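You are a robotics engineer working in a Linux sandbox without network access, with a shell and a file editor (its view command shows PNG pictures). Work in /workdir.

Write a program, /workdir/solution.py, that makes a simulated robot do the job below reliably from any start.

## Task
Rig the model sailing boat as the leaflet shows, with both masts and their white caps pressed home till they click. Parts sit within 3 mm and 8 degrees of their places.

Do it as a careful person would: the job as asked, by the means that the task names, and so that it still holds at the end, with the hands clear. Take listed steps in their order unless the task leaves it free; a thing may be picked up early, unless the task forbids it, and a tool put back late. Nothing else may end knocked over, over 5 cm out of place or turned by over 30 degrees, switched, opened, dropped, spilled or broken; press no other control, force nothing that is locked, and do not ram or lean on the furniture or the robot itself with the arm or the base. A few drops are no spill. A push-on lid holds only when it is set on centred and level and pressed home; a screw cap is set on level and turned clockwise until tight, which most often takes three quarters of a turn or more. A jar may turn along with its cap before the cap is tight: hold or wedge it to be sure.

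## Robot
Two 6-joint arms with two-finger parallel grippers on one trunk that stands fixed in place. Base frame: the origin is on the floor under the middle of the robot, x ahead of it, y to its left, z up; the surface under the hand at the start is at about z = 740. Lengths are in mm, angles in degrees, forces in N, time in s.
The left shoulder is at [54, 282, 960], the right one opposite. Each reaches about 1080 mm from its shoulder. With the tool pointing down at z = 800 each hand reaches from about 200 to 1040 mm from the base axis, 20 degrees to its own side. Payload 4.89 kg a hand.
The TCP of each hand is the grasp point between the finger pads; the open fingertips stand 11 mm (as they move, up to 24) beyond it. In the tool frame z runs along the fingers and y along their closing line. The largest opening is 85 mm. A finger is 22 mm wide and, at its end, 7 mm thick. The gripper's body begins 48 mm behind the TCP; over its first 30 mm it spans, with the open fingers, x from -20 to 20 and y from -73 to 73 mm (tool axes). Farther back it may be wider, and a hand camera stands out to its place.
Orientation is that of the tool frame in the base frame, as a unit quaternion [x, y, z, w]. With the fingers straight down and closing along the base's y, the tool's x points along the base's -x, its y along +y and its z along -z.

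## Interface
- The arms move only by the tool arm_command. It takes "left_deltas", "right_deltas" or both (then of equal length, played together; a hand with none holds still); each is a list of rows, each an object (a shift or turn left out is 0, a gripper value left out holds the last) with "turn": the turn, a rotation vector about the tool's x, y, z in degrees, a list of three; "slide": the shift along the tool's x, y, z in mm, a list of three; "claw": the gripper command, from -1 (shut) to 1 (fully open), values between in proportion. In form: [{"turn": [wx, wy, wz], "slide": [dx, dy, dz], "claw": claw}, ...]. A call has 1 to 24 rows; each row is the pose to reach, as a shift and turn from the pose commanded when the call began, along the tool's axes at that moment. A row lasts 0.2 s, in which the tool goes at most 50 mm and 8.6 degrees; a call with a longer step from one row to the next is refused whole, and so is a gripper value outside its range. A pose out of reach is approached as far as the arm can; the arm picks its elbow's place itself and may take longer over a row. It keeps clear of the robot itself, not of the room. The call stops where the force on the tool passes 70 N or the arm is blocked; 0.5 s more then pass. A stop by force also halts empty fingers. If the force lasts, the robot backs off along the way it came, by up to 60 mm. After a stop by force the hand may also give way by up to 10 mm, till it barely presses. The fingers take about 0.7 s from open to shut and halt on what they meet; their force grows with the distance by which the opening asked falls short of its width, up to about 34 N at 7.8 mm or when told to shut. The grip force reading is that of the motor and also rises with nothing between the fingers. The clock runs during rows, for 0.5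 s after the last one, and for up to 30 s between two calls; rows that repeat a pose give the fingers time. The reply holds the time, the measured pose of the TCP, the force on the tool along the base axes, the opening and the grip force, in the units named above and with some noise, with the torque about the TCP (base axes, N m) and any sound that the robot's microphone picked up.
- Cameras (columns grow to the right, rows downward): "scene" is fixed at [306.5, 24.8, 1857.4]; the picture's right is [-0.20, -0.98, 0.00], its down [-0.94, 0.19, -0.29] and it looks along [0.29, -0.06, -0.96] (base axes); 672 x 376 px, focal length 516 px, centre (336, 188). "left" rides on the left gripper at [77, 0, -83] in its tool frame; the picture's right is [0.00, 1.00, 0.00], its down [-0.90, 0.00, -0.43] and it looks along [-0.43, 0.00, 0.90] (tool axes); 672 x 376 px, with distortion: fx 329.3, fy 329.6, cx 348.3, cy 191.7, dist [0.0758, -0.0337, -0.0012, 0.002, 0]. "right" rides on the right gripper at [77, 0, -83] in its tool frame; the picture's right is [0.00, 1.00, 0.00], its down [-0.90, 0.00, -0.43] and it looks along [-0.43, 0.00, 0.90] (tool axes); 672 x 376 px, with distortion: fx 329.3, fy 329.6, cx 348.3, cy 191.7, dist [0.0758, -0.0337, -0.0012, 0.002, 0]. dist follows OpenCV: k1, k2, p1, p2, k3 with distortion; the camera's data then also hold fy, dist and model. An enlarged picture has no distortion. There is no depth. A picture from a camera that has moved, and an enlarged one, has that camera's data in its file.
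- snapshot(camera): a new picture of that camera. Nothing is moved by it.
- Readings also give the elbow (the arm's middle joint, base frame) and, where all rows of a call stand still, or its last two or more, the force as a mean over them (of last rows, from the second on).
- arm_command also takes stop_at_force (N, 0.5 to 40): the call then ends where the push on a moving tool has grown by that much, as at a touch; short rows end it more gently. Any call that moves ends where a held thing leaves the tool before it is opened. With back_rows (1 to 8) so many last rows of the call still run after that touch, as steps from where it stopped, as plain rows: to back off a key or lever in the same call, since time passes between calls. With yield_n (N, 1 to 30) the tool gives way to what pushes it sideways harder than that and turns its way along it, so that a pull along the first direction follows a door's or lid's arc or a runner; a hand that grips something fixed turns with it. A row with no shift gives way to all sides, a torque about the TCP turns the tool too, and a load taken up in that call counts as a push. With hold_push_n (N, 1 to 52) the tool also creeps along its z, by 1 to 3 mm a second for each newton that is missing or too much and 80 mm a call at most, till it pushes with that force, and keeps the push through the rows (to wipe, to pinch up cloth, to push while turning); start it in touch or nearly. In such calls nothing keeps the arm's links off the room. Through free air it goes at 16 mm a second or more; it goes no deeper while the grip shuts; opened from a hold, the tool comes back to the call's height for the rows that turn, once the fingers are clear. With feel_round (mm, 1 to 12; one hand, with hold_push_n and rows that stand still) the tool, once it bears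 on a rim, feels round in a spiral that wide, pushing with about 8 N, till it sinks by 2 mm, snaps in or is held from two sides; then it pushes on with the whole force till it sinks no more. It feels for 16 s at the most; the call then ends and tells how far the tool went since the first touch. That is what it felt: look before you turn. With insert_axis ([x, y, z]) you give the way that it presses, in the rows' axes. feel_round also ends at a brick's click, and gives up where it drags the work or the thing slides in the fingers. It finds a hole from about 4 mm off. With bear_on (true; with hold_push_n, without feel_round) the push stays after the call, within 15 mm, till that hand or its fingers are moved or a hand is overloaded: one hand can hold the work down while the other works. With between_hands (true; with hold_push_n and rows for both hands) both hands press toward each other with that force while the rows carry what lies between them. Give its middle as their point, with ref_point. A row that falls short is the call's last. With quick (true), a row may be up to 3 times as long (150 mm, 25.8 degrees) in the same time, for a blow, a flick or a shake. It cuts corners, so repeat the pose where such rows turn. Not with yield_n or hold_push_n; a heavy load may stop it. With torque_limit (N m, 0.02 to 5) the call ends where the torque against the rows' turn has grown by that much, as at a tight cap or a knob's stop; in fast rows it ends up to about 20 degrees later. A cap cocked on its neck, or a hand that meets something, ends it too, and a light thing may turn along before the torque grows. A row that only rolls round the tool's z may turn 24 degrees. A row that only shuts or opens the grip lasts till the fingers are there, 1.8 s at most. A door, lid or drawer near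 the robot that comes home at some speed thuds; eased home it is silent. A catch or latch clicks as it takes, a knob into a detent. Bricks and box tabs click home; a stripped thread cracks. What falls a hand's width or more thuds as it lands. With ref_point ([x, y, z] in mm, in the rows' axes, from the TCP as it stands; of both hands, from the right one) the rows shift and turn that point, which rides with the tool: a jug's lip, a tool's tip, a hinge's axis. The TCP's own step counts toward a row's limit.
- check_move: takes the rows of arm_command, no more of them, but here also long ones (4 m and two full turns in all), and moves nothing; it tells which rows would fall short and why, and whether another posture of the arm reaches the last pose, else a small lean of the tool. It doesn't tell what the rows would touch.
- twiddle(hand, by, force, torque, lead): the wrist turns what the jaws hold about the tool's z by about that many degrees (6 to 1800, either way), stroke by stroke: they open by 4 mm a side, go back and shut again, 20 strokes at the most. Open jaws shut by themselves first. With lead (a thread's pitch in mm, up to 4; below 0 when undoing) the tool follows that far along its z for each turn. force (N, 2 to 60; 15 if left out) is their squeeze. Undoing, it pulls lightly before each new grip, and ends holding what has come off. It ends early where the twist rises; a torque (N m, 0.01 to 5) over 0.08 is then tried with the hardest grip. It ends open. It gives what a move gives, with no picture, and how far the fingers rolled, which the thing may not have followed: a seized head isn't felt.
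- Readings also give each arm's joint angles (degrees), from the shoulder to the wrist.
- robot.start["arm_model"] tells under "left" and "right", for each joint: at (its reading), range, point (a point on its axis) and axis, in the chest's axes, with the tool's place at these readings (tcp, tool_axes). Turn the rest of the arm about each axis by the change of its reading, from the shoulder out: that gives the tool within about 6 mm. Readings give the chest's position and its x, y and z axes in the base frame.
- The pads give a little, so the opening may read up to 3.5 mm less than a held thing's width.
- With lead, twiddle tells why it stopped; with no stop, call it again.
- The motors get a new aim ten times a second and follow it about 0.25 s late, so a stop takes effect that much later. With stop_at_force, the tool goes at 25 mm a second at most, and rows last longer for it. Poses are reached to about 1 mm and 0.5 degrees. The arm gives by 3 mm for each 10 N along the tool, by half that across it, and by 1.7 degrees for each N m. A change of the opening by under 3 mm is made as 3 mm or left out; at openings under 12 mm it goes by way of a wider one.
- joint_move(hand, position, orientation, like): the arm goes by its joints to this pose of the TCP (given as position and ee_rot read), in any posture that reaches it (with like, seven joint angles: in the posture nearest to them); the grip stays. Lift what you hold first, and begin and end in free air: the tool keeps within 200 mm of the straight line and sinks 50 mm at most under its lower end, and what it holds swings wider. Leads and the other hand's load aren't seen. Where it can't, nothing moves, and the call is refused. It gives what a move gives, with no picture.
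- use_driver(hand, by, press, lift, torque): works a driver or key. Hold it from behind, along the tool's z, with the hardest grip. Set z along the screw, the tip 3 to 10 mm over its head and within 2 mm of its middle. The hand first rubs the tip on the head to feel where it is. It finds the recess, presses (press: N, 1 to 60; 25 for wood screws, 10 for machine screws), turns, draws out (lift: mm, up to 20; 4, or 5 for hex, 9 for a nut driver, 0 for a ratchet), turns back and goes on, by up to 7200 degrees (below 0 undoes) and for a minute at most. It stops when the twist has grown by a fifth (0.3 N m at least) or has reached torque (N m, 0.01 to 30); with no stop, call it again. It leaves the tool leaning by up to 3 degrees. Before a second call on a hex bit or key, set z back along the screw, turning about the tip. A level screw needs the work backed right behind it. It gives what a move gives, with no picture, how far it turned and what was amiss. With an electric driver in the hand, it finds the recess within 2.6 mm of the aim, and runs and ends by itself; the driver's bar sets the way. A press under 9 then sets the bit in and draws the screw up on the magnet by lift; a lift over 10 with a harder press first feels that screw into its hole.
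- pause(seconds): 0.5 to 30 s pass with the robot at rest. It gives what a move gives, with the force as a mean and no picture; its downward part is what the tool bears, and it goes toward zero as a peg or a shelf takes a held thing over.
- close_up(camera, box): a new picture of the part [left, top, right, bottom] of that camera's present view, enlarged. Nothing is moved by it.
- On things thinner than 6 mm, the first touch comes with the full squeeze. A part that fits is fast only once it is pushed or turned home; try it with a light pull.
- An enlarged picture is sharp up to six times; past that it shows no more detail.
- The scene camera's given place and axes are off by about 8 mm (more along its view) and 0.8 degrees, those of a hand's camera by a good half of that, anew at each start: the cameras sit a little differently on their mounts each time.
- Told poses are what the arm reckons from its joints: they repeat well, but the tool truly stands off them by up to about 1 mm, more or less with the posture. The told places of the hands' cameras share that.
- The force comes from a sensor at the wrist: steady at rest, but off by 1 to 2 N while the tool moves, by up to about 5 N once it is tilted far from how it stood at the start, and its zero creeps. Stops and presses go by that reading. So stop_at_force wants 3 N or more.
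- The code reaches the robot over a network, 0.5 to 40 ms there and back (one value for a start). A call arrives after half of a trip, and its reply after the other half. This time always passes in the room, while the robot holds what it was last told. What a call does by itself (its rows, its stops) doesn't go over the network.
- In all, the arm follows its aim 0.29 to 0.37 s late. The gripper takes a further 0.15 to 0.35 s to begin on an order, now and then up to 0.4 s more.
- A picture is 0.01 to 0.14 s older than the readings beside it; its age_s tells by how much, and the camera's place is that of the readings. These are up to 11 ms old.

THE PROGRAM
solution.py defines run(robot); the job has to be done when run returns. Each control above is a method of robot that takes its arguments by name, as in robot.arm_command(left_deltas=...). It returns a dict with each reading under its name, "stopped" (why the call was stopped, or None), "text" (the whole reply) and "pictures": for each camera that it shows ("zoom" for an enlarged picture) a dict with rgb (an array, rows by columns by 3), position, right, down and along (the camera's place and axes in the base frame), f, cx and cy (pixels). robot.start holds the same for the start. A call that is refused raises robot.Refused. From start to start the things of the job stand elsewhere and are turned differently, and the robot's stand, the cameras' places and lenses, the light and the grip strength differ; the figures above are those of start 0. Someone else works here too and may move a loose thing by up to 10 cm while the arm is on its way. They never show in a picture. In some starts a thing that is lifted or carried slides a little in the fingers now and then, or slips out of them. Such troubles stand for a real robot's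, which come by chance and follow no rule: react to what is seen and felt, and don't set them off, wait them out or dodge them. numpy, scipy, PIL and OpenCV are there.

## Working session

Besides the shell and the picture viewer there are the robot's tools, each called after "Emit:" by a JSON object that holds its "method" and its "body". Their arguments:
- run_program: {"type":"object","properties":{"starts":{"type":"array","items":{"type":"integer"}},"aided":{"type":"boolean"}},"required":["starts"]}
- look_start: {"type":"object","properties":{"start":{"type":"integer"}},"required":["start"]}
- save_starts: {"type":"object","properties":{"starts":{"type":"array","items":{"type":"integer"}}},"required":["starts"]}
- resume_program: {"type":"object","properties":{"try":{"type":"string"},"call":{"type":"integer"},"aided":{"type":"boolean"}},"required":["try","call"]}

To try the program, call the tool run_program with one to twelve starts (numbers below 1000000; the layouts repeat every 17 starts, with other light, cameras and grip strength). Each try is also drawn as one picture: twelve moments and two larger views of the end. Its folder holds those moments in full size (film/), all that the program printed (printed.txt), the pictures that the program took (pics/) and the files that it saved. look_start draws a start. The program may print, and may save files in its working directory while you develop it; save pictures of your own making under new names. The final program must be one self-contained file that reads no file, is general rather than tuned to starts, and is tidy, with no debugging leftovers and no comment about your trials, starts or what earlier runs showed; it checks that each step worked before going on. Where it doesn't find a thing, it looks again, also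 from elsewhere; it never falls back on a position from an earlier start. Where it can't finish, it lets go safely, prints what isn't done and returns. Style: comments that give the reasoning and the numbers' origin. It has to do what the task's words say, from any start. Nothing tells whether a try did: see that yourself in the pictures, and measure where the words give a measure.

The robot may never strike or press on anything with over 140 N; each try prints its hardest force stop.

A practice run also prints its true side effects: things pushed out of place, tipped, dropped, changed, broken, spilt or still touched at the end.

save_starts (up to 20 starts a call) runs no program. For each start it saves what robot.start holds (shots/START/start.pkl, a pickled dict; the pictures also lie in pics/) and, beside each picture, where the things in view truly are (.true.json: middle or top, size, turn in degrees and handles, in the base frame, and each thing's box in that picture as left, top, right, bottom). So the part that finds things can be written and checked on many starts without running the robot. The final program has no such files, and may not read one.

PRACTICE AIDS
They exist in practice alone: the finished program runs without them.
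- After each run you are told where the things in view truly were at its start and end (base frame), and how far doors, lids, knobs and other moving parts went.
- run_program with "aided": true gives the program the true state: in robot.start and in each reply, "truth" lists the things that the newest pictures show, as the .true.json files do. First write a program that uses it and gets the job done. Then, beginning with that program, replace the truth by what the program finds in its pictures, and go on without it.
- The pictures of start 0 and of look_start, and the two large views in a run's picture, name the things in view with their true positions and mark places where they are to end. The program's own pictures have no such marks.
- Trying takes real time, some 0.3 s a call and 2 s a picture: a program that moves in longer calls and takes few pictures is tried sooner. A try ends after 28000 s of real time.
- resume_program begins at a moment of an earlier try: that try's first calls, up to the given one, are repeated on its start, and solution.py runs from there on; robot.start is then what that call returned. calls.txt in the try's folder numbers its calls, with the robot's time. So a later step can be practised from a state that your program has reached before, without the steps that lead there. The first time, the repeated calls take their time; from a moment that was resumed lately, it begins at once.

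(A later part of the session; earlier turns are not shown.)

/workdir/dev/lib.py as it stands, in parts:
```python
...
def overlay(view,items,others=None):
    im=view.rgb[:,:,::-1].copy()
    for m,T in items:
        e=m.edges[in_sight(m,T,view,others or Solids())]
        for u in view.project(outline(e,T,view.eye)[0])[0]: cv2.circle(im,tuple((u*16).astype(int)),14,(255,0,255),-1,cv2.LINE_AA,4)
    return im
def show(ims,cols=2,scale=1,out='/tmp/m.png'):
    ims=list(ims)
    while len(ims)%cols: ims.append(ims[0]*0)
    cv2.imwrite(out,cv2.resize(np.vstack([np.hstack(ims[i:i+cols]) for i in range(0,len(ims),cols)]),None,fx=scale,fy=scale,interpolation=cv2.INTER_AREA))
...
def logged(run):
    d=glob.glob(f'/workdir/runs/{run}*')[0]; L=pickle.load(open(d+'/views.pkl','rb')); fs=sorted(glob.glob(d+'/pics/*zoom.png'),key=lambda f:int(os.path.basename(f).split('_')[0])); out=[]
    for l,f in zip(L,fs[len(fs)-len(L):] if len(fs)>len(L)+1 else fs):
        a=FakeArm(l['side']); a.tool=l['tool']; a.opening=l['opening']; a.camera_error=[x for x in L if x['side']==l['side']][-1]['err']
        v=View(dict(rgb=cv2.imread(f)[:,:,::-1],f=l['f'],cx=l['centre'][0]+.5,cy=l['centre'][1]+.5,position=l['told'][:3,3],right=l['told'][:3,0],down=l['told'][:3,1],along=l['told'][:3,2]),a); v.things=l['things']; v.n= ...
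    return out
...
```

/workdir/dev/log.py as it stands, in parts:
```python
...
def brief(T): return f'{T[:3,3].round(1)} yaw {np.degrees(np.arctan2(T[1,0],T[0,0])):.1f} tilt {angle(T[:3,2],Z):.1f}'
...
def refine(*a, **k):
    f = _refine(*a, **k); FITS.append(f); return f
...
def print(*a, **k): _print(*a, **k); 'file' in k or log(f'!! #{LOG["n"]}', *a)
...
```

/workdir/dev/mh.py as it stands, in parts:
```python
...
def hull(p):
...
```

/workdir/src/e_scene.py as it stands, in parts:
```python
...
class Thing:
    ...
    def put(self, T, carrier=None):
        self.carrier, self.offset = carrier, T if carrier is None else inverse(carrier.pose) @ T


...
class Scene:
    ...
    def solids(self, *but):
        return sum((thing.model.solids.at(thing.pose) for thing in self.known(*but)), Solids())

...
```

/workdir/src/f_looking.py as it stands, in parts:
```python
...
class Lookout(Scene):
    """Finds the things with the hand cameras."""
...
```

View /workdir/runs/018_start17/film.png

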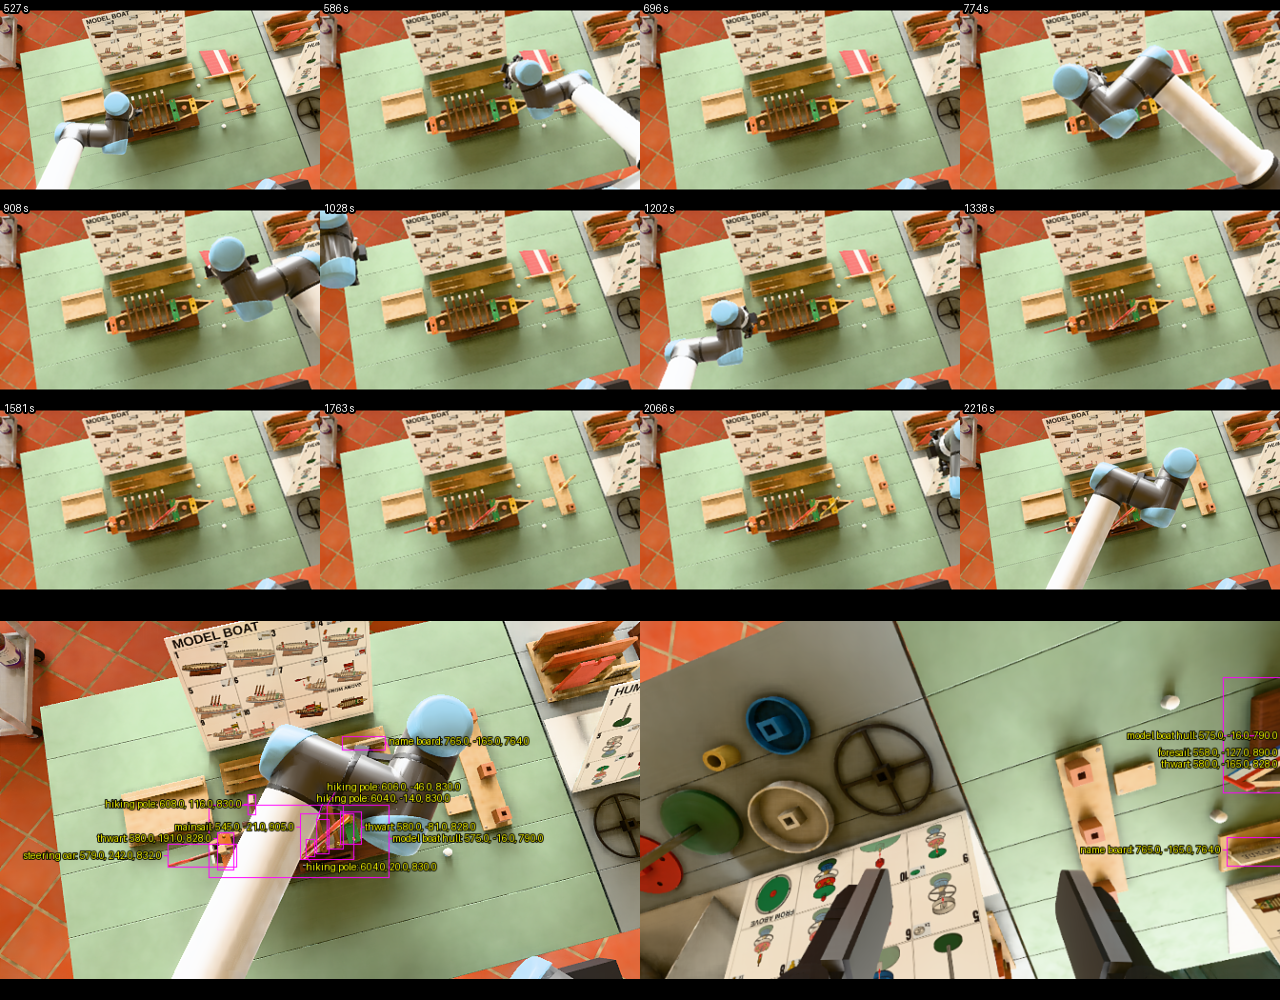

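```bash
cd /workdir/dev && export OMP_NUM_THREADS=1; sed -n '/#1256/,$p' ../runs/018_start17/log.txt | grep -v 'o0.0 $' | cut -c1-150 | tail -12; cat > t13.py <<'E'
from t12 import *
V=logged('018'); j=Lookout(R)
def setv(v):
    for t in [j.hull,j.fixtures,j.easel,j.neighbour]+j.parts: t.put(v.things[t.name]) if t.name in v.things else setattr(t,'offset',None)
for a in (0,5,276,534):
    setv(V[a]); print(a,[round(refine(j.hull.model,j.hull.pose,[v],j.solids(j.hull),(3,3,1,.2,.2,1)).support,2) for v in V[a:a+3]],refine(j.hull.model,j.hull.pose,V[a:a+3],j.solids(j.hull),(3,3,1,.2,.2,1)).support)
oar=j.parts[12]; setv(V[264]); f=refine(oar.model,oar.pose,V[262:264],j.solids(oar)); print(brief(f.pose),f.support)
ims=[overlay(V[i],[(oar.model,f.pose)]) for i in (262,263)]
setv(V[260]); ims.append(overlay(V[260],[(oar.model,oar.pose)])); setv(V[5]); ims.append(overlay(V[5],[(j.hull.model,j.hull.pose)],j.solids(j.hull)))
show(ims)
E
python3 t13.py
```

```text
!! #1264 foresail: the left arm fell short of its goal
!! #1369 foresail: the hull was not found
  hull [580.7 -14.8 740.4] yaw -90.2 tilt 0.1
  inspect yellow thwart v606 0.87/116 [ 0.1  0.2  0.1 -0.1  0.8 -0.2] True False
  cand foresail v607-608  [0.74] [ 580.2 -165.7  831.9] yaw 118.8 tilt 0.3 0.3s
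   #1387  [581.3, -165.3, 1001.6] F[1.1, 0.3, 1.0] o0.0 F by as much as was asked; the commanded pose now 
!! #1397 foresail: the left arm fell short of its goal
== foresail done=False call 1397 t=2216
== mainsail's cap done=False call 1397 t=2216
== foresail's cap done=False call 1397 t=2216
0 [np.float64(0.72), np.float64(0.69), np.float64(0.72)] 0.6542193928511427
5 [np.float64(0.74), np.float64(0.7), np.float64(0.72)] 0.6249963940458556
276 [np.float64(0.68), np.float64(0.73), np.float64(0.71)] 0.6364549575409604
534 [np.float64(0.72), np.float64(0.75), np.float64(0.65)] 0.6590919399232497
[580.4 193.3 834.7] yaw -90.1 tilt 4.7 0.7599483116336923
```

View /tmp/m.png

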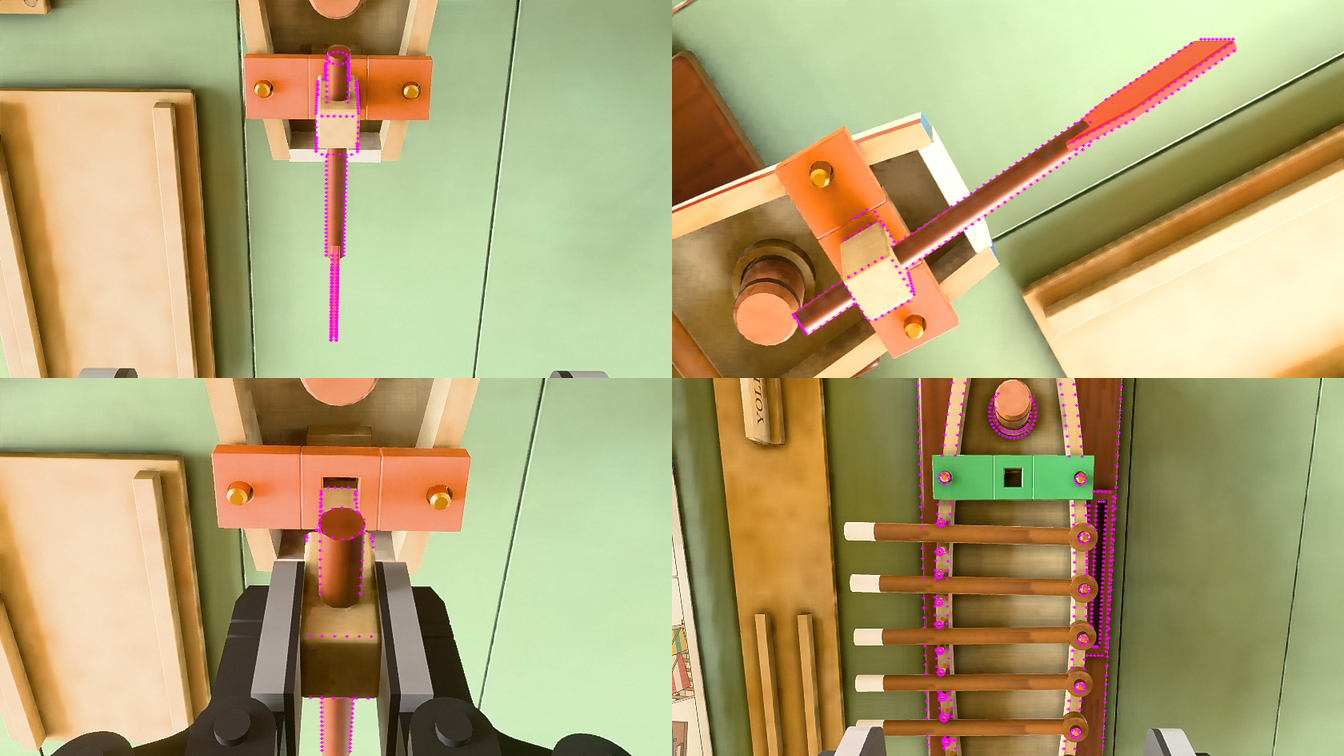

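```bash
cd /workdir; wc -l src/*.py dev/*.py; cat src/a_geometry.py src/b_models.py
```

```text
   102 src/a_geometry.py
   436 src/b_models.py
   308 src/c_vision.py
   136 src/d_arm.py
   237 src/e_scene.py
   232 src/f_looking.py
   222 src/g_planning.py
   201 src/h_handling.py
   152 src/i_job.py
    51 dev/ba.py
    32 dev/base0.py
    10 dev/e1.py
    36 dev/e2.py
    31 dev/e3.py
    15 dev/e4.py
    29 dev/e5.py
   102 dev/eng0.py
    42 dev/lib.py
     4 dev/lint.py
    74 dev/log.py
    36 dev/mh.py
    41 dev/mm.py
    10 dev/mont.py
    35 dev/mp.py
    12 dev/ortho.py
    11 dev/run1.py
     4 dev/run2.py
     7 dev/sub.py
    21 dev/survey0.py
    18 dev/survey1.py
    34 dev/survey2.py
     9 dev/t1.py
    11 dev/t10.py
     7 dev/t11.py
    30 dev/t12.py
    10 dev/t13.py
    13 dev/t2.py
    22 dev/t3.py
    11 dev/t4.py
    13 dev/t5.py
    10 dev/t6.py
    13 dev/t7.py
    10 dev/t8.py
    12 dev/t9.py
    10 dev/top.py
  2862 total
"""Rig the model sailing boat as its leaflet shows.

The program holds a measured 3-D model of the hull, of the fixtures the kit lies on and of every
part.  It finds them by fitting these models to the hand cameras' pictures, plans each pick and
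place against the same models, lines a held part up with its place in one picture that shows both,
lowers it by feel and looks again to see that it sits.  Lengths are in mm, angles in degrees.
"""
import collections
import functools
import heapq
import itertools

import cv2
import numpy as np
from scipy.optimize import least_squares
from scipy.spatial import cKDTree
from scipy.spatial.transform import Rotation

X, Y, Z = np.eye(3)
TABLE = 740.0                           # height of the table top, from the task
DOWN = np.diag([-1.0, 1.0, -1.0])       # tool axes with the fingers straight down
RANDOM = np.random.default_rng(0)


class Trouble(Exception):
    """A step did not work out; the caller looks again and tries anew."""


# ---------------------------------------------------------------------------- geometry

def norm(v):
    return np.linalg.norm(v, axis=-1)


def unit(v):
    v = np.asarray(v, float)
    return v / np.maximum(norm(v), 1e-9)[..., None]


def turn(vector):
    """Rotation matrix (or a stack of them) of a rotation vector."""
    return Rotation.from_rotvec(np.asarray(vector, float), degrees=True).as_matrix()


def turn_of(R):
    return Rotation.from_matrix(R).as_rotvec(degrees=True)


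def pose(p=(0, 0, 0), R=np.eye(3)):
    """4 x 4 pose (or a stack of them) from a position and axes."""
    p, R = np.asarray(p, float), np.asarray(R, float)
    T = np.zeros(np.broadcast_shapes(p.shape[:-1], R.shape[:-2]) + (4, 4))
    T[..., :3, :3], T[..., :3, 3], T[..., 3, 3] = R, p, 1
    return T


def nudge(twist):
    """Pose of a shift and a rotation vector, six numbers in all."""
    return pose(twist[:3], turn(twist[3:]))


def twist_of(T):
    return np.concatenate([T[:3, 3], turn_of(T[:3, :3])])


def spot(x, y, z, yaw=0.0):
    return pose((x, y, z), turn(yaw * Z))


def inverse(T):
    return np.linalg.inv(T)


def apply(T, points):
    """Points (n x 3) carried by a pose, or by each of a stack of poses."""
    return np.asarray(points, float) @ np.swapaxes(T[..., :3, :3], -1, -2) + T[..., None, :3, 3]


def shifted(T, by):
    return pose(T[..., :3, 3] + by, T[..., :3, :3])


def axes_along(z):
    """Some right-handed axes whose third is z."""
    z = unit(z)
    x = unit(np.cross(Y if abs(z[1]) < 0.9 else X, z))
    return np.column_stack([x, np.cross(z, x), z])


def swing(a, b):
    """Rotation vector of the shortest turn that takes direction a to direction b."""
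    axis = np.cross(a, b)
    return unit(axis) * np.degrees(np.arctan2(norm(axis), np.sum(a * b, -1)))[..., None]


def angle(a, b):
    return np.degrees(np.arccos(np.clip(np.sum(unit(a) * unit(b), -1), -1, 1)))


def steps(a, b, size):
    """Evenly spaced values from a to b, both included, at most size apart."""
    return np.linspace(a, b, int(np.ceil(np.linalg.norm(np.subtract(b, a)) / size - 1e-9)) + 1)


# ---------------------------------------------------------------------------- models
# All sizes below were measured in enlarged hand-camera pictures of the kit and the gripper.

class Solids:
    """Boxes and cylinders (axis along their z), for telling what hides or touches what."""

    def __init__(self, frames=(), halves=(), rounds=()):
        self.frames = np.array(frames, float).reshape(-1, 4, 4)
        self.halves = np.array(halves, float).reshape(-1, 3)
        self.rounds = np.array(rounds, bool)

    def __add__(self, other):
        return Solids(np.concatenate([self.frames, other.frames]),
                      np.concatenate([self.halves, other.halves]),
                      np.concatenate([self.rounds, other.rounds]))

    def __getitem__(self, keep):
        return Solids(self.frames[keep], self.halves[keep], self.rounds[keep])

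    def at(self, T):
        return Solids(T @ self.frames, self.halves, self.rounds)

    def local(self, points):
        return (points[None] - self.frames[:, None, :3, 3]) @ self.frames[:, :3, :3]

    def corners(self):
        signs = np.array(list(itertools.product((-1, 1), repeat=3)))
        return apply(self.frames, signs * self.halves[:, None])

    def gap(self, points, limit):
        """Least distance from a solid to a point, below zero inside it, and at most limit."""
        if not len(points):
            return limit
        corners = self.corners()
        near = self[((corners.min(1) < points.max(0) + limit) & (corners.max(1) > points.min(0) - limit)).all(1)]
        q, r = near.local(points), near.rounds
        d = abs(q) - near.halves[:, None]
        d[r, :, 0] = np.hypot(q[r, :, 0], q[r, :, 1]) - near.halves[r, :1]
        d[r, :, 1] = -1e3
        d = d[d.max(-1) < limit]
        return (norm(np.maximum(d, 0)) + np.minimum(d.max(-1), 0)).min(initial=limit)

    def hide(self, points, eye):
        """Which of the points one of the solids hides from the eye."""
        if not len(points):
            return np.zeros(0, bool)
        way = eye - points.mean(0)
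        centres = self.frames[:, :3, 3] - points.mean(0)
        aside = norm(centres - np.clip(centres @ way / (way @ way), 0, 1)[:, None] * way)
        near = self[aside < norm(self.halves) + norm(points - points.mean(0)).max()]
        o = near.local(points)
        v = near.local(eye[None]) - o
        v[abs(v) < 1e-9] = 1e-9
        h = np.maximum(near.halves - 0.35, 0.05)[:, None]   # so a solid doesn't hide its own edges
        a, b = (-h - o) / v, (h - o) / v
        enter, leave = np.minimum(a, b).max(-1), np.maximum(a, b).min(-1)
        r = near.rounds
        A, B = (v[r, :, :2] ** 2).sum(-1), (o[r, :, :2] * v[r, :, :2]).sum(-1)
        root = np.sqrt(np.maximum(B * B - A * ((o[r, :, :2] ** 2).sum(-1) - h[r, :, 0] ** 2), 0))
        enter[r], leave[r] = np.maximum(enter[r], (-B - root) / A), np.minimum(leave[r], (root - B) / A)
        return (np.minimum(leave, 1) > np.maximum(enter, 0) + 1e-6).any(0)


class Model:
    """A rigid thing as solids, edge samples for fitting, and colour probes for searching."""

    def __init__(self, spacing, ups=(Z,)):
        self.spacing = spacing          # between edge samples, and between skin points
        self.ups = np.array(ups)        # the directions that point up when it is at rest
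        self.solids = Solids()
        self.edges = np.zeros((0, 7))   # point, tangent and, for a rod's outline, signed radius
        self.probes = {}                # colour name -> points that show it, the main colour first
        self.skin = np.zeros((0, 3))    # points on the surface

    def trace(self, points, tangents, radius=0.0):
        rows = np.column_stack([points, np.broadcast_to(unit(tangents), np.shape(points)),
                                np.full(len(points), radius)])
        self.edges = np.vstack([self.edges, rows])

    def line(self, a, b, radius=0.0):
        a, b = np.asarray(a, float), np.asarray(b, float)
        n = max(3, round(norm(b - a) / self.spacing))
        for r in {radius, -radius}:
            self.trace(a + np.linspace(0, 1, n + 2)[1:-1, None] * (b - a), b - a, r)

    def path(self, points):
            self.line(a, b)

    def rim(self, centre, length, width):
        signs = np.array([(1, 1, 0), (-1, 1, 0), (-1, -1, 0), (1, -1, 0), (1, 1, 0)])
        self.path(centre + signs * (length / 2, width / 2, 0))

    def circle(self, centre, radius, axis=Z):
        a = np.linspace(0, 2 * np.pi, max(8, round(2.8 * np.pi * radius / self.spacing)), endpoint=False)
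        u, v, _ = axes_along(axis).T
        cos, sin = np.cos(a)[:, None], np.sin(a)[:, None]
        self.trace(centre + radius * (cos * u + sin * v), cos * v - sin * u)

    def box(self, centre, size, R=np.eye(3), edges="all"):
        """edges: "all", "upper" (it stands on something) or None."""
        T, half = pose(centre, R), np.array(size) / 2
        self.solids += Solids([T], [half], [False])
        for k, i, j in itertools.product(range(3), (-1, 1), (-1, 1)):
            a, b = np.roll([1, i, j], k) * half, np.roll([-1, i, j], k) * half
            if edges == "all" or edges == "upper" and max(a[2], b[2]) > 0:
                self.line(*apply(T, [a, b]))
        grid = np.stack(np.meshgrid(*[steps(-h, h, self.spacing * 1.4) for h in half]), -1).reshape(-1, 3)
        self.skin = np.vstack([self.skin, apply(T, grid[(abs(grid) > half - 1e-6).any(1)])])

    def socket(self, top, depth, outer, inner):
        """A block with an oblong hole; top is the middle of its mouth."""
        top, outer, inner = np.array(top, float), np.array(outer), np.array(inner)
        for side in (1, -1):
            x, y = side * (outer + inner) / 4
            self.box(top + (x, 0, -depth / 2), ((outer - inner)[0] / 2, outer[1], depth), edges=None)
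            self.box(top + (0, y, -depth / 2), (inner[0], (outer - inner)[1] / 2, depth), edges=None)
            for x in (outer[0] / 2, -outer[0] / 2):
                self.line(top + (x, side * outer[1] / 2, 0), top + (x, side * outer[1] / 2, -depth))
        self.rim(top, *outer)
        self.rim(top, *inner)

    def rod(self, a, b, radius, outline=True):
        a, b = np.asarray(a, float), np.asarray(b, float)
        R = axes_along(b - a)
        self.solids += Solids([pose((a + b) / 2, R)], [(radius, radius, norm(b - a) / 2)], [True])
        if outline:
            self.line(a, b, radius)
        around = np.linspace(0, 2 * np.pi, max(6, round(2 * radius)), endpoint=False)
        ring = radius * np.column_stack([np.cos(around), np.sin(around)]) @ R[:, :2].T
        hoops = (steps(a, b, self.spacing)[:, None] + ring).reshape(-1, 3)
        self.skin = np.vstack([self.skin, hoops, a + ring[::2] / 2, b + ring[::2] / 2])

    def link(self, a, b, depth, width):
        """A bar from a to b, both in a plane x = const or y = const; depth is across that plane."""
        a, b = np.asarray(a, float), np.asarray(b, float)
        across = X if a[0] == b[0] else Y
        R = np.column_stack([across, np.cross(unit(b - a), across), unit(b - a)])
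        self.box((a + b) / 2, (depth, width, norm(b - a)), R, None)

    def paint(self, colour, points):
        self.probes[colour] = np.vstack([self.probes.get(colour, np.zeros((0, 3))), points])

    def marks(self):
        """The model's outermost points."""
        return self.skin[np.unique(np.argmax(self.skin @ COMPASS.T, 0))]

    def middle(self):
        return (self.skin.min(0) + self.skin.max(0)) / 2

    def radius(self):
        return norm(self.marks - self.middle).max()

    def arms(self):
        """How far a typical edge lies from each axis through the middle."""
        squares = np.mean((self.edges[:, :3] - self.middle) ** 2, 0)
        return np.sqrt(squares.sum() - squares)

    def sketch(self):
        """A hundred or so of the edge samples, and which of them show from each COMPASS direction."""
        edges = RANDOM.permutation(self.edges)[:int(50 + self.radius / 2)]
        eyes = self.middle + 500 * COMPASS
        return edges, np.array([~self.solids.hide(outline(edges, np.eye(4), eye)[0], eye) for eye in eyes])


def patch(xs, ys, zs):
    return np.array(list(itertools.product(xs, ys, zs)), float)


COMPASS = unit([v for v in patch(*[range(-2, 3)] * 3) if abs(v).max() == 2])   # 98 directions all round


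# The hull's axes: origin on the table under the middle of its keel, x to the bow, y to port.
GUNWALE = 85.0
STATION = {"orange": -205.0, "green": 65.0, "yellow": 150.0}    # the thwarts, with the steps below
PIN_SPREAD = {"orange": 30.4, "green": 41.3, "yellow": 26.75}   # their pins, off the centre line
POLE_X = 30.0 - 32.0 * np.arange(6)                             # the poles' pins, from forward
RING_X = (-165.0, 108.0)
SLOT_Y = -67.2
SOLE, STAND = 62.0, 18.0                                        # floor of the hull, top of its stand


def half_beam(x):
    """Middle of the 8 mm wide gunwale."""
    return np.polyval(BEAM, x / 100)


BEAM = np.polyfit(np.array([-239, -179, -119, -59, 1, 61, 121, 181, 229]) / 100,
                  [23.75, 34.72, 42.03, 45.64, 45.68, 41.77, 32.92, 18.65, 2.9], 6)


def hull_model():
    m = Model(3.5)

    def pin(x, y, top, radius):
        m.rod((x, y, GUNWALE), (x, y, top - 1), radius)
        m.circle((x, y, top - 0.4 * radius), radius)
        m.skin = np.vstack([m.skin, (x, y, top)])

    x, joints = steps(-235, 205, 6), steps(-242, 226, 20)
    for side in (1, -1):
        slope = side * (half_beam(x + 0.5) - half_beam(x - 0.5))
        for off in (4.04, -4.04):
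            m.trace(np.column_stack([x, side * (half_beam(x) + off), GUNWALE + 0 * x]),
                    np.column_stack([1 + 0 * x, slope, 0 * x]))
        for a, b in itertools.pairwise([np.array([j, side * half_beam(j), GUNWALE - 13]) for j in joints]):
            along = unit(b - a)
            m.box((a + b) / 2, (norm(b - a), 7.4, 26), np.column_stack([along, np.cross(Z, along), Z]), None)
        for name, station in STATION.items():
            pin(station, side * PIN_SPREAD[name], 97.1, 3)
        for guide in POLE_X + side * 8.8:
            pin(guide, half_beam(guide), 97, 2)
    for a, b in itertools.pairwise(joints[::2]):
        m.box(((a + b) / 2, 0, SOLE - 10), (b - a, 2 * half_beam((a + b) / 2), 20), edges=None)
    m.box((-239, 0, 70), (6, 46, 30), edges=None)               # transom
    m.box((236, 0, 78), (14, 6, 44), edges=None)                # stem post
    for station in POLE_X:
        pin(station, -half_beam(station), 101.1, 3)
    for station in STATION.values():
        m.socket((station, 0, 72), 10, (21.8, 21.8), (11.8, 11.8))
    for station in RING_X:
        m.circle((station, 0, 71), 14.8)
        m.circle((station, 0, 71), 11.65)
    m.socket((0, SLOT_Y, 28.8), 10.8, (126, 18), (111.8, 7.3))
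    m.spacing = 8
    m.box((0, -5.2, 8.7), (339, 149.6, 17.4), edges="upper")
    x = steps(-220, 200, 20)
    for side in (1, 0, -1):
        m.paint("wood", np.column_stack([x, side * half_beam(x) * 0.7, 75 + 0 * x]))
    m.paint("dark", patch(steps(-155, 155, 30), (-68, 58), [STAND]))
    m.paint("table", np.vstack([patch((-290, 280), (-30, 0, 30), [0]), patch((-210, 215), (-75, 75), [0]),
                                patch(steps(-150, 150, 50), (-105, 100), [0])]))
    return m


# The fixtures' axes: origin on the table under the middle of the tray, x toward the leaflet.
# Tray, pole rack and mast holder are screwed down, and the leaflet's easel stands behind them.
MAST_SOCKETS = ((5, -410), (-135, -410))
OAR_SOCKET = (-245, -410)
SOCKET_TOP, RAIL_TOP, PLATE_TOP = 40.0, 18.0, 8.0
BOARD_REST = (0, -140)
TABLE_X, TABLE_Y = (-560, 300), (-588, 620)


def fixtures_model():
    m = Model(6)
    for x, y, length, width in ((0, 0, 80, 410), (-45, 345, 130, 200), (-123, -400, 294, 70), (-194, -325, 40, 60)):
        m.box((x, y, 3.8), (length, width, 7.6), edges="upper")
        m.paint("wood", patch(x + steps(-0.4 * length, 0.4 * length, 45), y + steps(-0.4 * width, 0.4 * width, 45), [8]))
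    m.spacing = 3
    for x, y, length, width in ((17, 120, 8, 150), (-17, 120, 8, 150), (-95, 345, 8, 192), (0, 345, 8, 192),
                                (7, -140, 6.4, 108), (-7, -140, 6.4, 108)):
        m.box((x, y, 13), (length, width, 10), edges="upper")
    for x, y in MAST_SOCKETS + (OAR_SOCKET,):
        m.socket((x, y, SOCKET_TOP), 32, (30, 30), (11, 11))
    m.paint("table", np.vstack([patch([-62], steps(-190, 200, 40), [0]), patch((-135, 45), steps(260, 440, 45), [0]),
                                patch(steps(-100, 20, 40), (225, 470), [0]), patch(steps(-250, 0, 50), [-465], [0]),
                                patch(steps(-140, 20, 40), (-335, -240), [0])]))
    return m


def easel_model():
    """The leaflet leans back on a foot plate, about opposite the tray; the fixtures' axes."""
    m = Model(8)
    sheet = pose((78, 0, 4), turn(-47 * Y))
    m.path(apply(sheet, [(290, -202, 0), (0, -202, 0), (0, 202, 0), (290, 202, 0)]))
    m.box(apply(sheet, [(158, 0, -3)])[0], (316, 406, 8), sheet[:3, :3], None)
    m.box((172, 0, 3), (190, 406, 6), edges=None)
    m.paint("table", patch(steps(100, 240, 35), (-225, 225), [0]))
    return m


def neighbour_model():
    """The next table adjoins the mast holder's end, with its own easel and toy; it is left alone."""
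    m = Model(14)
    m.box((-130, -654, 118), (860, 100, 236), edges=None)
    return m


def keg_model():
    m = Model(2, (Z, X))
    m.rod(-13 * Z, 13 * Z, 11)
    m.rod(-18 * Z, 18 * Z, 9.5, outline=False)
    for side in (Z, -Z):
        m.circle(18 * side, 9.5)
        m.circle(8.7 * side, 11.1)      # the black hoops
        m.circle(12.2 * side, 11.1)
    m.paint("brown", np.vstack([patch((-6, 0, 6), (-6, 0, 6), (-16, 0, 16))]))
    return m


def cap_model():
    """Origin in the middle of the open underside; the top is a blunt cone."""
    m = Model(1.5, (Z, X))
    m.rod(0 * Z, 14 * Z, 9)
    m.rod(12 * Z, 19 * Z, 4.4, outline=False)
    for z, radius in ((0.2, 8.9), (0, 3.3), (14.2, 8.9), (19, 4.4)):
        m.circle(z * Z, radius)
    m.paint("white", patch((-5, 0, 5), (-5, 0, 5), (5, 13)))
    return m


def board_model():
    m = Model(2.5, (Z, Y, -Y))
    m.box((0, 0, 0), (110, 6, 32))
    m.paint("wood", patch(steps(-50, 50, 12), [0], (-2, 13)))
    return m


def thwart_model(colour):
    m = Model(2.5)
    spread = PIN_SPREAD[colour]
    m.box((0, 0, 0), (25.9, 2 * spread + 15.9, 6.8))
    for z in (3.4, -3.4):
        m.rim((0, 0, z), 11.2, 11.2)
        for y in (spread, -spread):
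            m.circle((0, y, z), 3.68)
    m.paint(colour, patch((-10, 10), steps(-spread - 5, spread + 5, 10), [0]))
    return m


def pole_model():
    """Origin in the eye, y along the shaft."""
    m = Model(2.5)
    m.rod(-5.5 * Z, 5.5 * Z, 9)
    for z in (5.5, -5.5):
        m.circle(z * Z, 9)
        m.circle(z * Z, 3.68)
    m.rod(130 * Y, 148 * Y, 5.5)
    m.circle(130 * Y, 5.5, Y)
    m.circle(148 * Y, 5.5, Y)
    m.spacing = 4
    m.rod(9 * Y, 130 * Y, 5.35)
    m.paint("brown", np.vstack([patch((-2, 2), steps(12, 126, 12), [0]), patch((-6, 6), (-3, 3), [3])]))
    m.paint("white", patch((-2, 2), (134, 139, 144), [0]))
    return m


PEG, PEG_WIDTH = 28.0, 10.0             # the square foot of the masts and of the oar's post


def oar_model():
    """Origin under the post's shoulder, the blade toward -x."""
    m = Model(2.5, (Z, Y, -Y))
    m.box((0, 0, 18), (15.7, 15.7, 36))
    m.box((0, 0, -PEG / 2), (PEG_WIDTH, PEG_WIDTH, PEG))
    loom = pose(22.2 * Z, turn(-13 * Y))
    m.rod(*apply(loom, [28 * X, -80 * X]), 4)
    m.circle(apply(loom, [28 * X])[0], 4, loom[:3, 0])
    m.box(apply(loom, [-108 * X])[0], (44, 2.6, 22), loom[:3, :3], None)
    outline = np.array([(-70, 0, 4), (-92, 0, 12), (-130, 0, 11), (-130, 0, -11), (-92, 0, -12), (-70, 0, -4)])
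    for y in (1.3, -1.3):
        m.path(apply(loom, outline + y * Y))
    m.paint("red", apply(loom, patch(steps(-126, -90, 9), [0], (-7, 0, 7))))
    m.paint("wood", patch((-4, 4), (-4, 4), (6, 32)))
    m.paint("dark", apply(loom, patch(list(steps(-66, -14, 9)) + [14, 24], [0], [0])))
    return m


SAIL_TURN = 210.0                       # from the bow to the sails, set by the masts' square feet
MAST_TOP = {"red": 165.0, "yellow": 135.5}      # shoulder to masthead; a 10 mm brass peg follows


def mast_model(colour):
    """Origin under the collar, z up the mast, x along the sail."""
    top = MAST_TOP[colour]
    tack, clew, peak, throat, stripe = {
        "red": ((6, 28), (124.8, 34), (145.2, 161.1), (6, 133.4), (49.4, 73.6, 67.4, 91.4)),
        "yellow": ((6, 28.5), (81.9, 34.4), (95.2, 131.8), (6, 104.3), (45.3, 63.9, 59.2, 77.6))}[colour]
    m = Model(3, (Y, -Y))
    m.box((0, 0, -PEG / 2), (PEG_WIDTH, PEG_WIDTH, PEG), turn(-SAIL_TURN * Z))
    m.rod(0 * Z, 11 * Z, 7.5)
    m.circle(0 * Z, 7.5)
    m.rod(13 * Z, top * Z, 6)
    m.circle(top * Z, 6)
    m.rod(top * Z, (top + 9.5) * Z, 2.9)
    m.circle((top + 10) * Z, 2)
    tack, clew, peak, throat = corners = np.insert(np.array([tack, clew, peak, throat]), 1, 0, axis=1)
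    m.rod((6, 3, 52), peak + 3 * Y, 2, outline=False)           # the sprit
    for t in steps(0.05, 0.95, 0.075):                          # the cloth, strip by strip
        m.link(tack + t * (throat - tack), clew + t * (peak - clew), 1.0, 0.085 * (throat - tack)[2])
    m.spacing = 5
    for y in (0.5, -0.5):
        m.path(corners + y * Y)
        for z0, z1 in (stripe[0::2], stripe[1::2]):
            m.line((6, y, z0), (clew[0] + (peak - clew)[0] * (z1 - clew[2]) / (peak - clew)[2], y, z1))
    for s in steps(0.08, 0.94, 0.17):
        foot, head = tack + s * (clew - tack), throat + s * (peak - throat)
        x = 6 + s * (clew[0] - 6)
        z = (1 - s) * np.mean(stripe[:2]) + s * np.mean(stripe[2:])
        if colour == "yellow":      # its stripe is the one colour that nothing else has
            m.paint("teal", patch([x], [0], (z - 5, z + 5)))
        m.paint(colour, foot + np.array([0.07, 0.66, 0.8, 0.94])[:, None] * (head - foot))
        if colour == "red":
            m.paint("white", patch([x], [0], (z - 5, z + 5)))
    m.paint("wood", patch([0], [0], steps(-22, top - 4, 14)))
    return m


def fingertip(opening):
    """How far the fingertips stand beyond the TCP; they swing on 57 mm links."""
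    return np.sqrt(57.0 ** 2 - (opening / 2 - 4.9) ** 2) - 33.1


CAMERA = pose((77, 0, -83), np.column_stack([Y, turn(-25.5 * Y) @ -X, turn(-25.5 * Y) @ Z]))


@functools.cache
def gripper_model(opening):
    """The gripper in its tool axes; the two pads come first."""
    m = Model(6)
    h, tip = opening / 2, fingertip(opening)
    for s in (1, -1):
        m.box((0, s * (h + 3.3), tip - 18.75), (22, 6.6, 37.5), edges=None)
    for s in (1, -1):
        m.box((0, s * (h + 10), tip - 24), (15, 7, 36), edges=None)
        m.box((0, s * (h + 8), tip - 47), (27, 14, 16), edges=None)
        m.link((0, s * (h + 13), tip - 43), (0, s * (h + 26), tip - 50.5), 27, 8)
        knuckle = (0, s * (56 + 0.1 * opening), -62 - 0.33 * opening)
        m.link((0, s * (h + 21), tip - 52), knuckle, 27, 20)
        m.link((0, s * (h + 8), tip - 54), (0, s * 13, -80), 38, 14)
        m.link((0, s * 20, -84), np.add(knuckle, (0, 6 * s, -2)), 20, 20)
    m.box((0, 0, -60), (40, 52, 24), edges=None)
    m.box((0, 0, -86), (40, 82, 32), edges=None)
    m.rod(-99 * Z, -290 * Z, 39, outline=False)
    m.box((-45, 0, -102), (26, 30, 42), edges=None)             # cable plug
    m.box((83, 0, -100), (46, 38, 42), edges=None)              # camera, with room for its mount to vary
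    m.link((36, 0, -124), (70, 0, -108), 16, 14)
    return m
```

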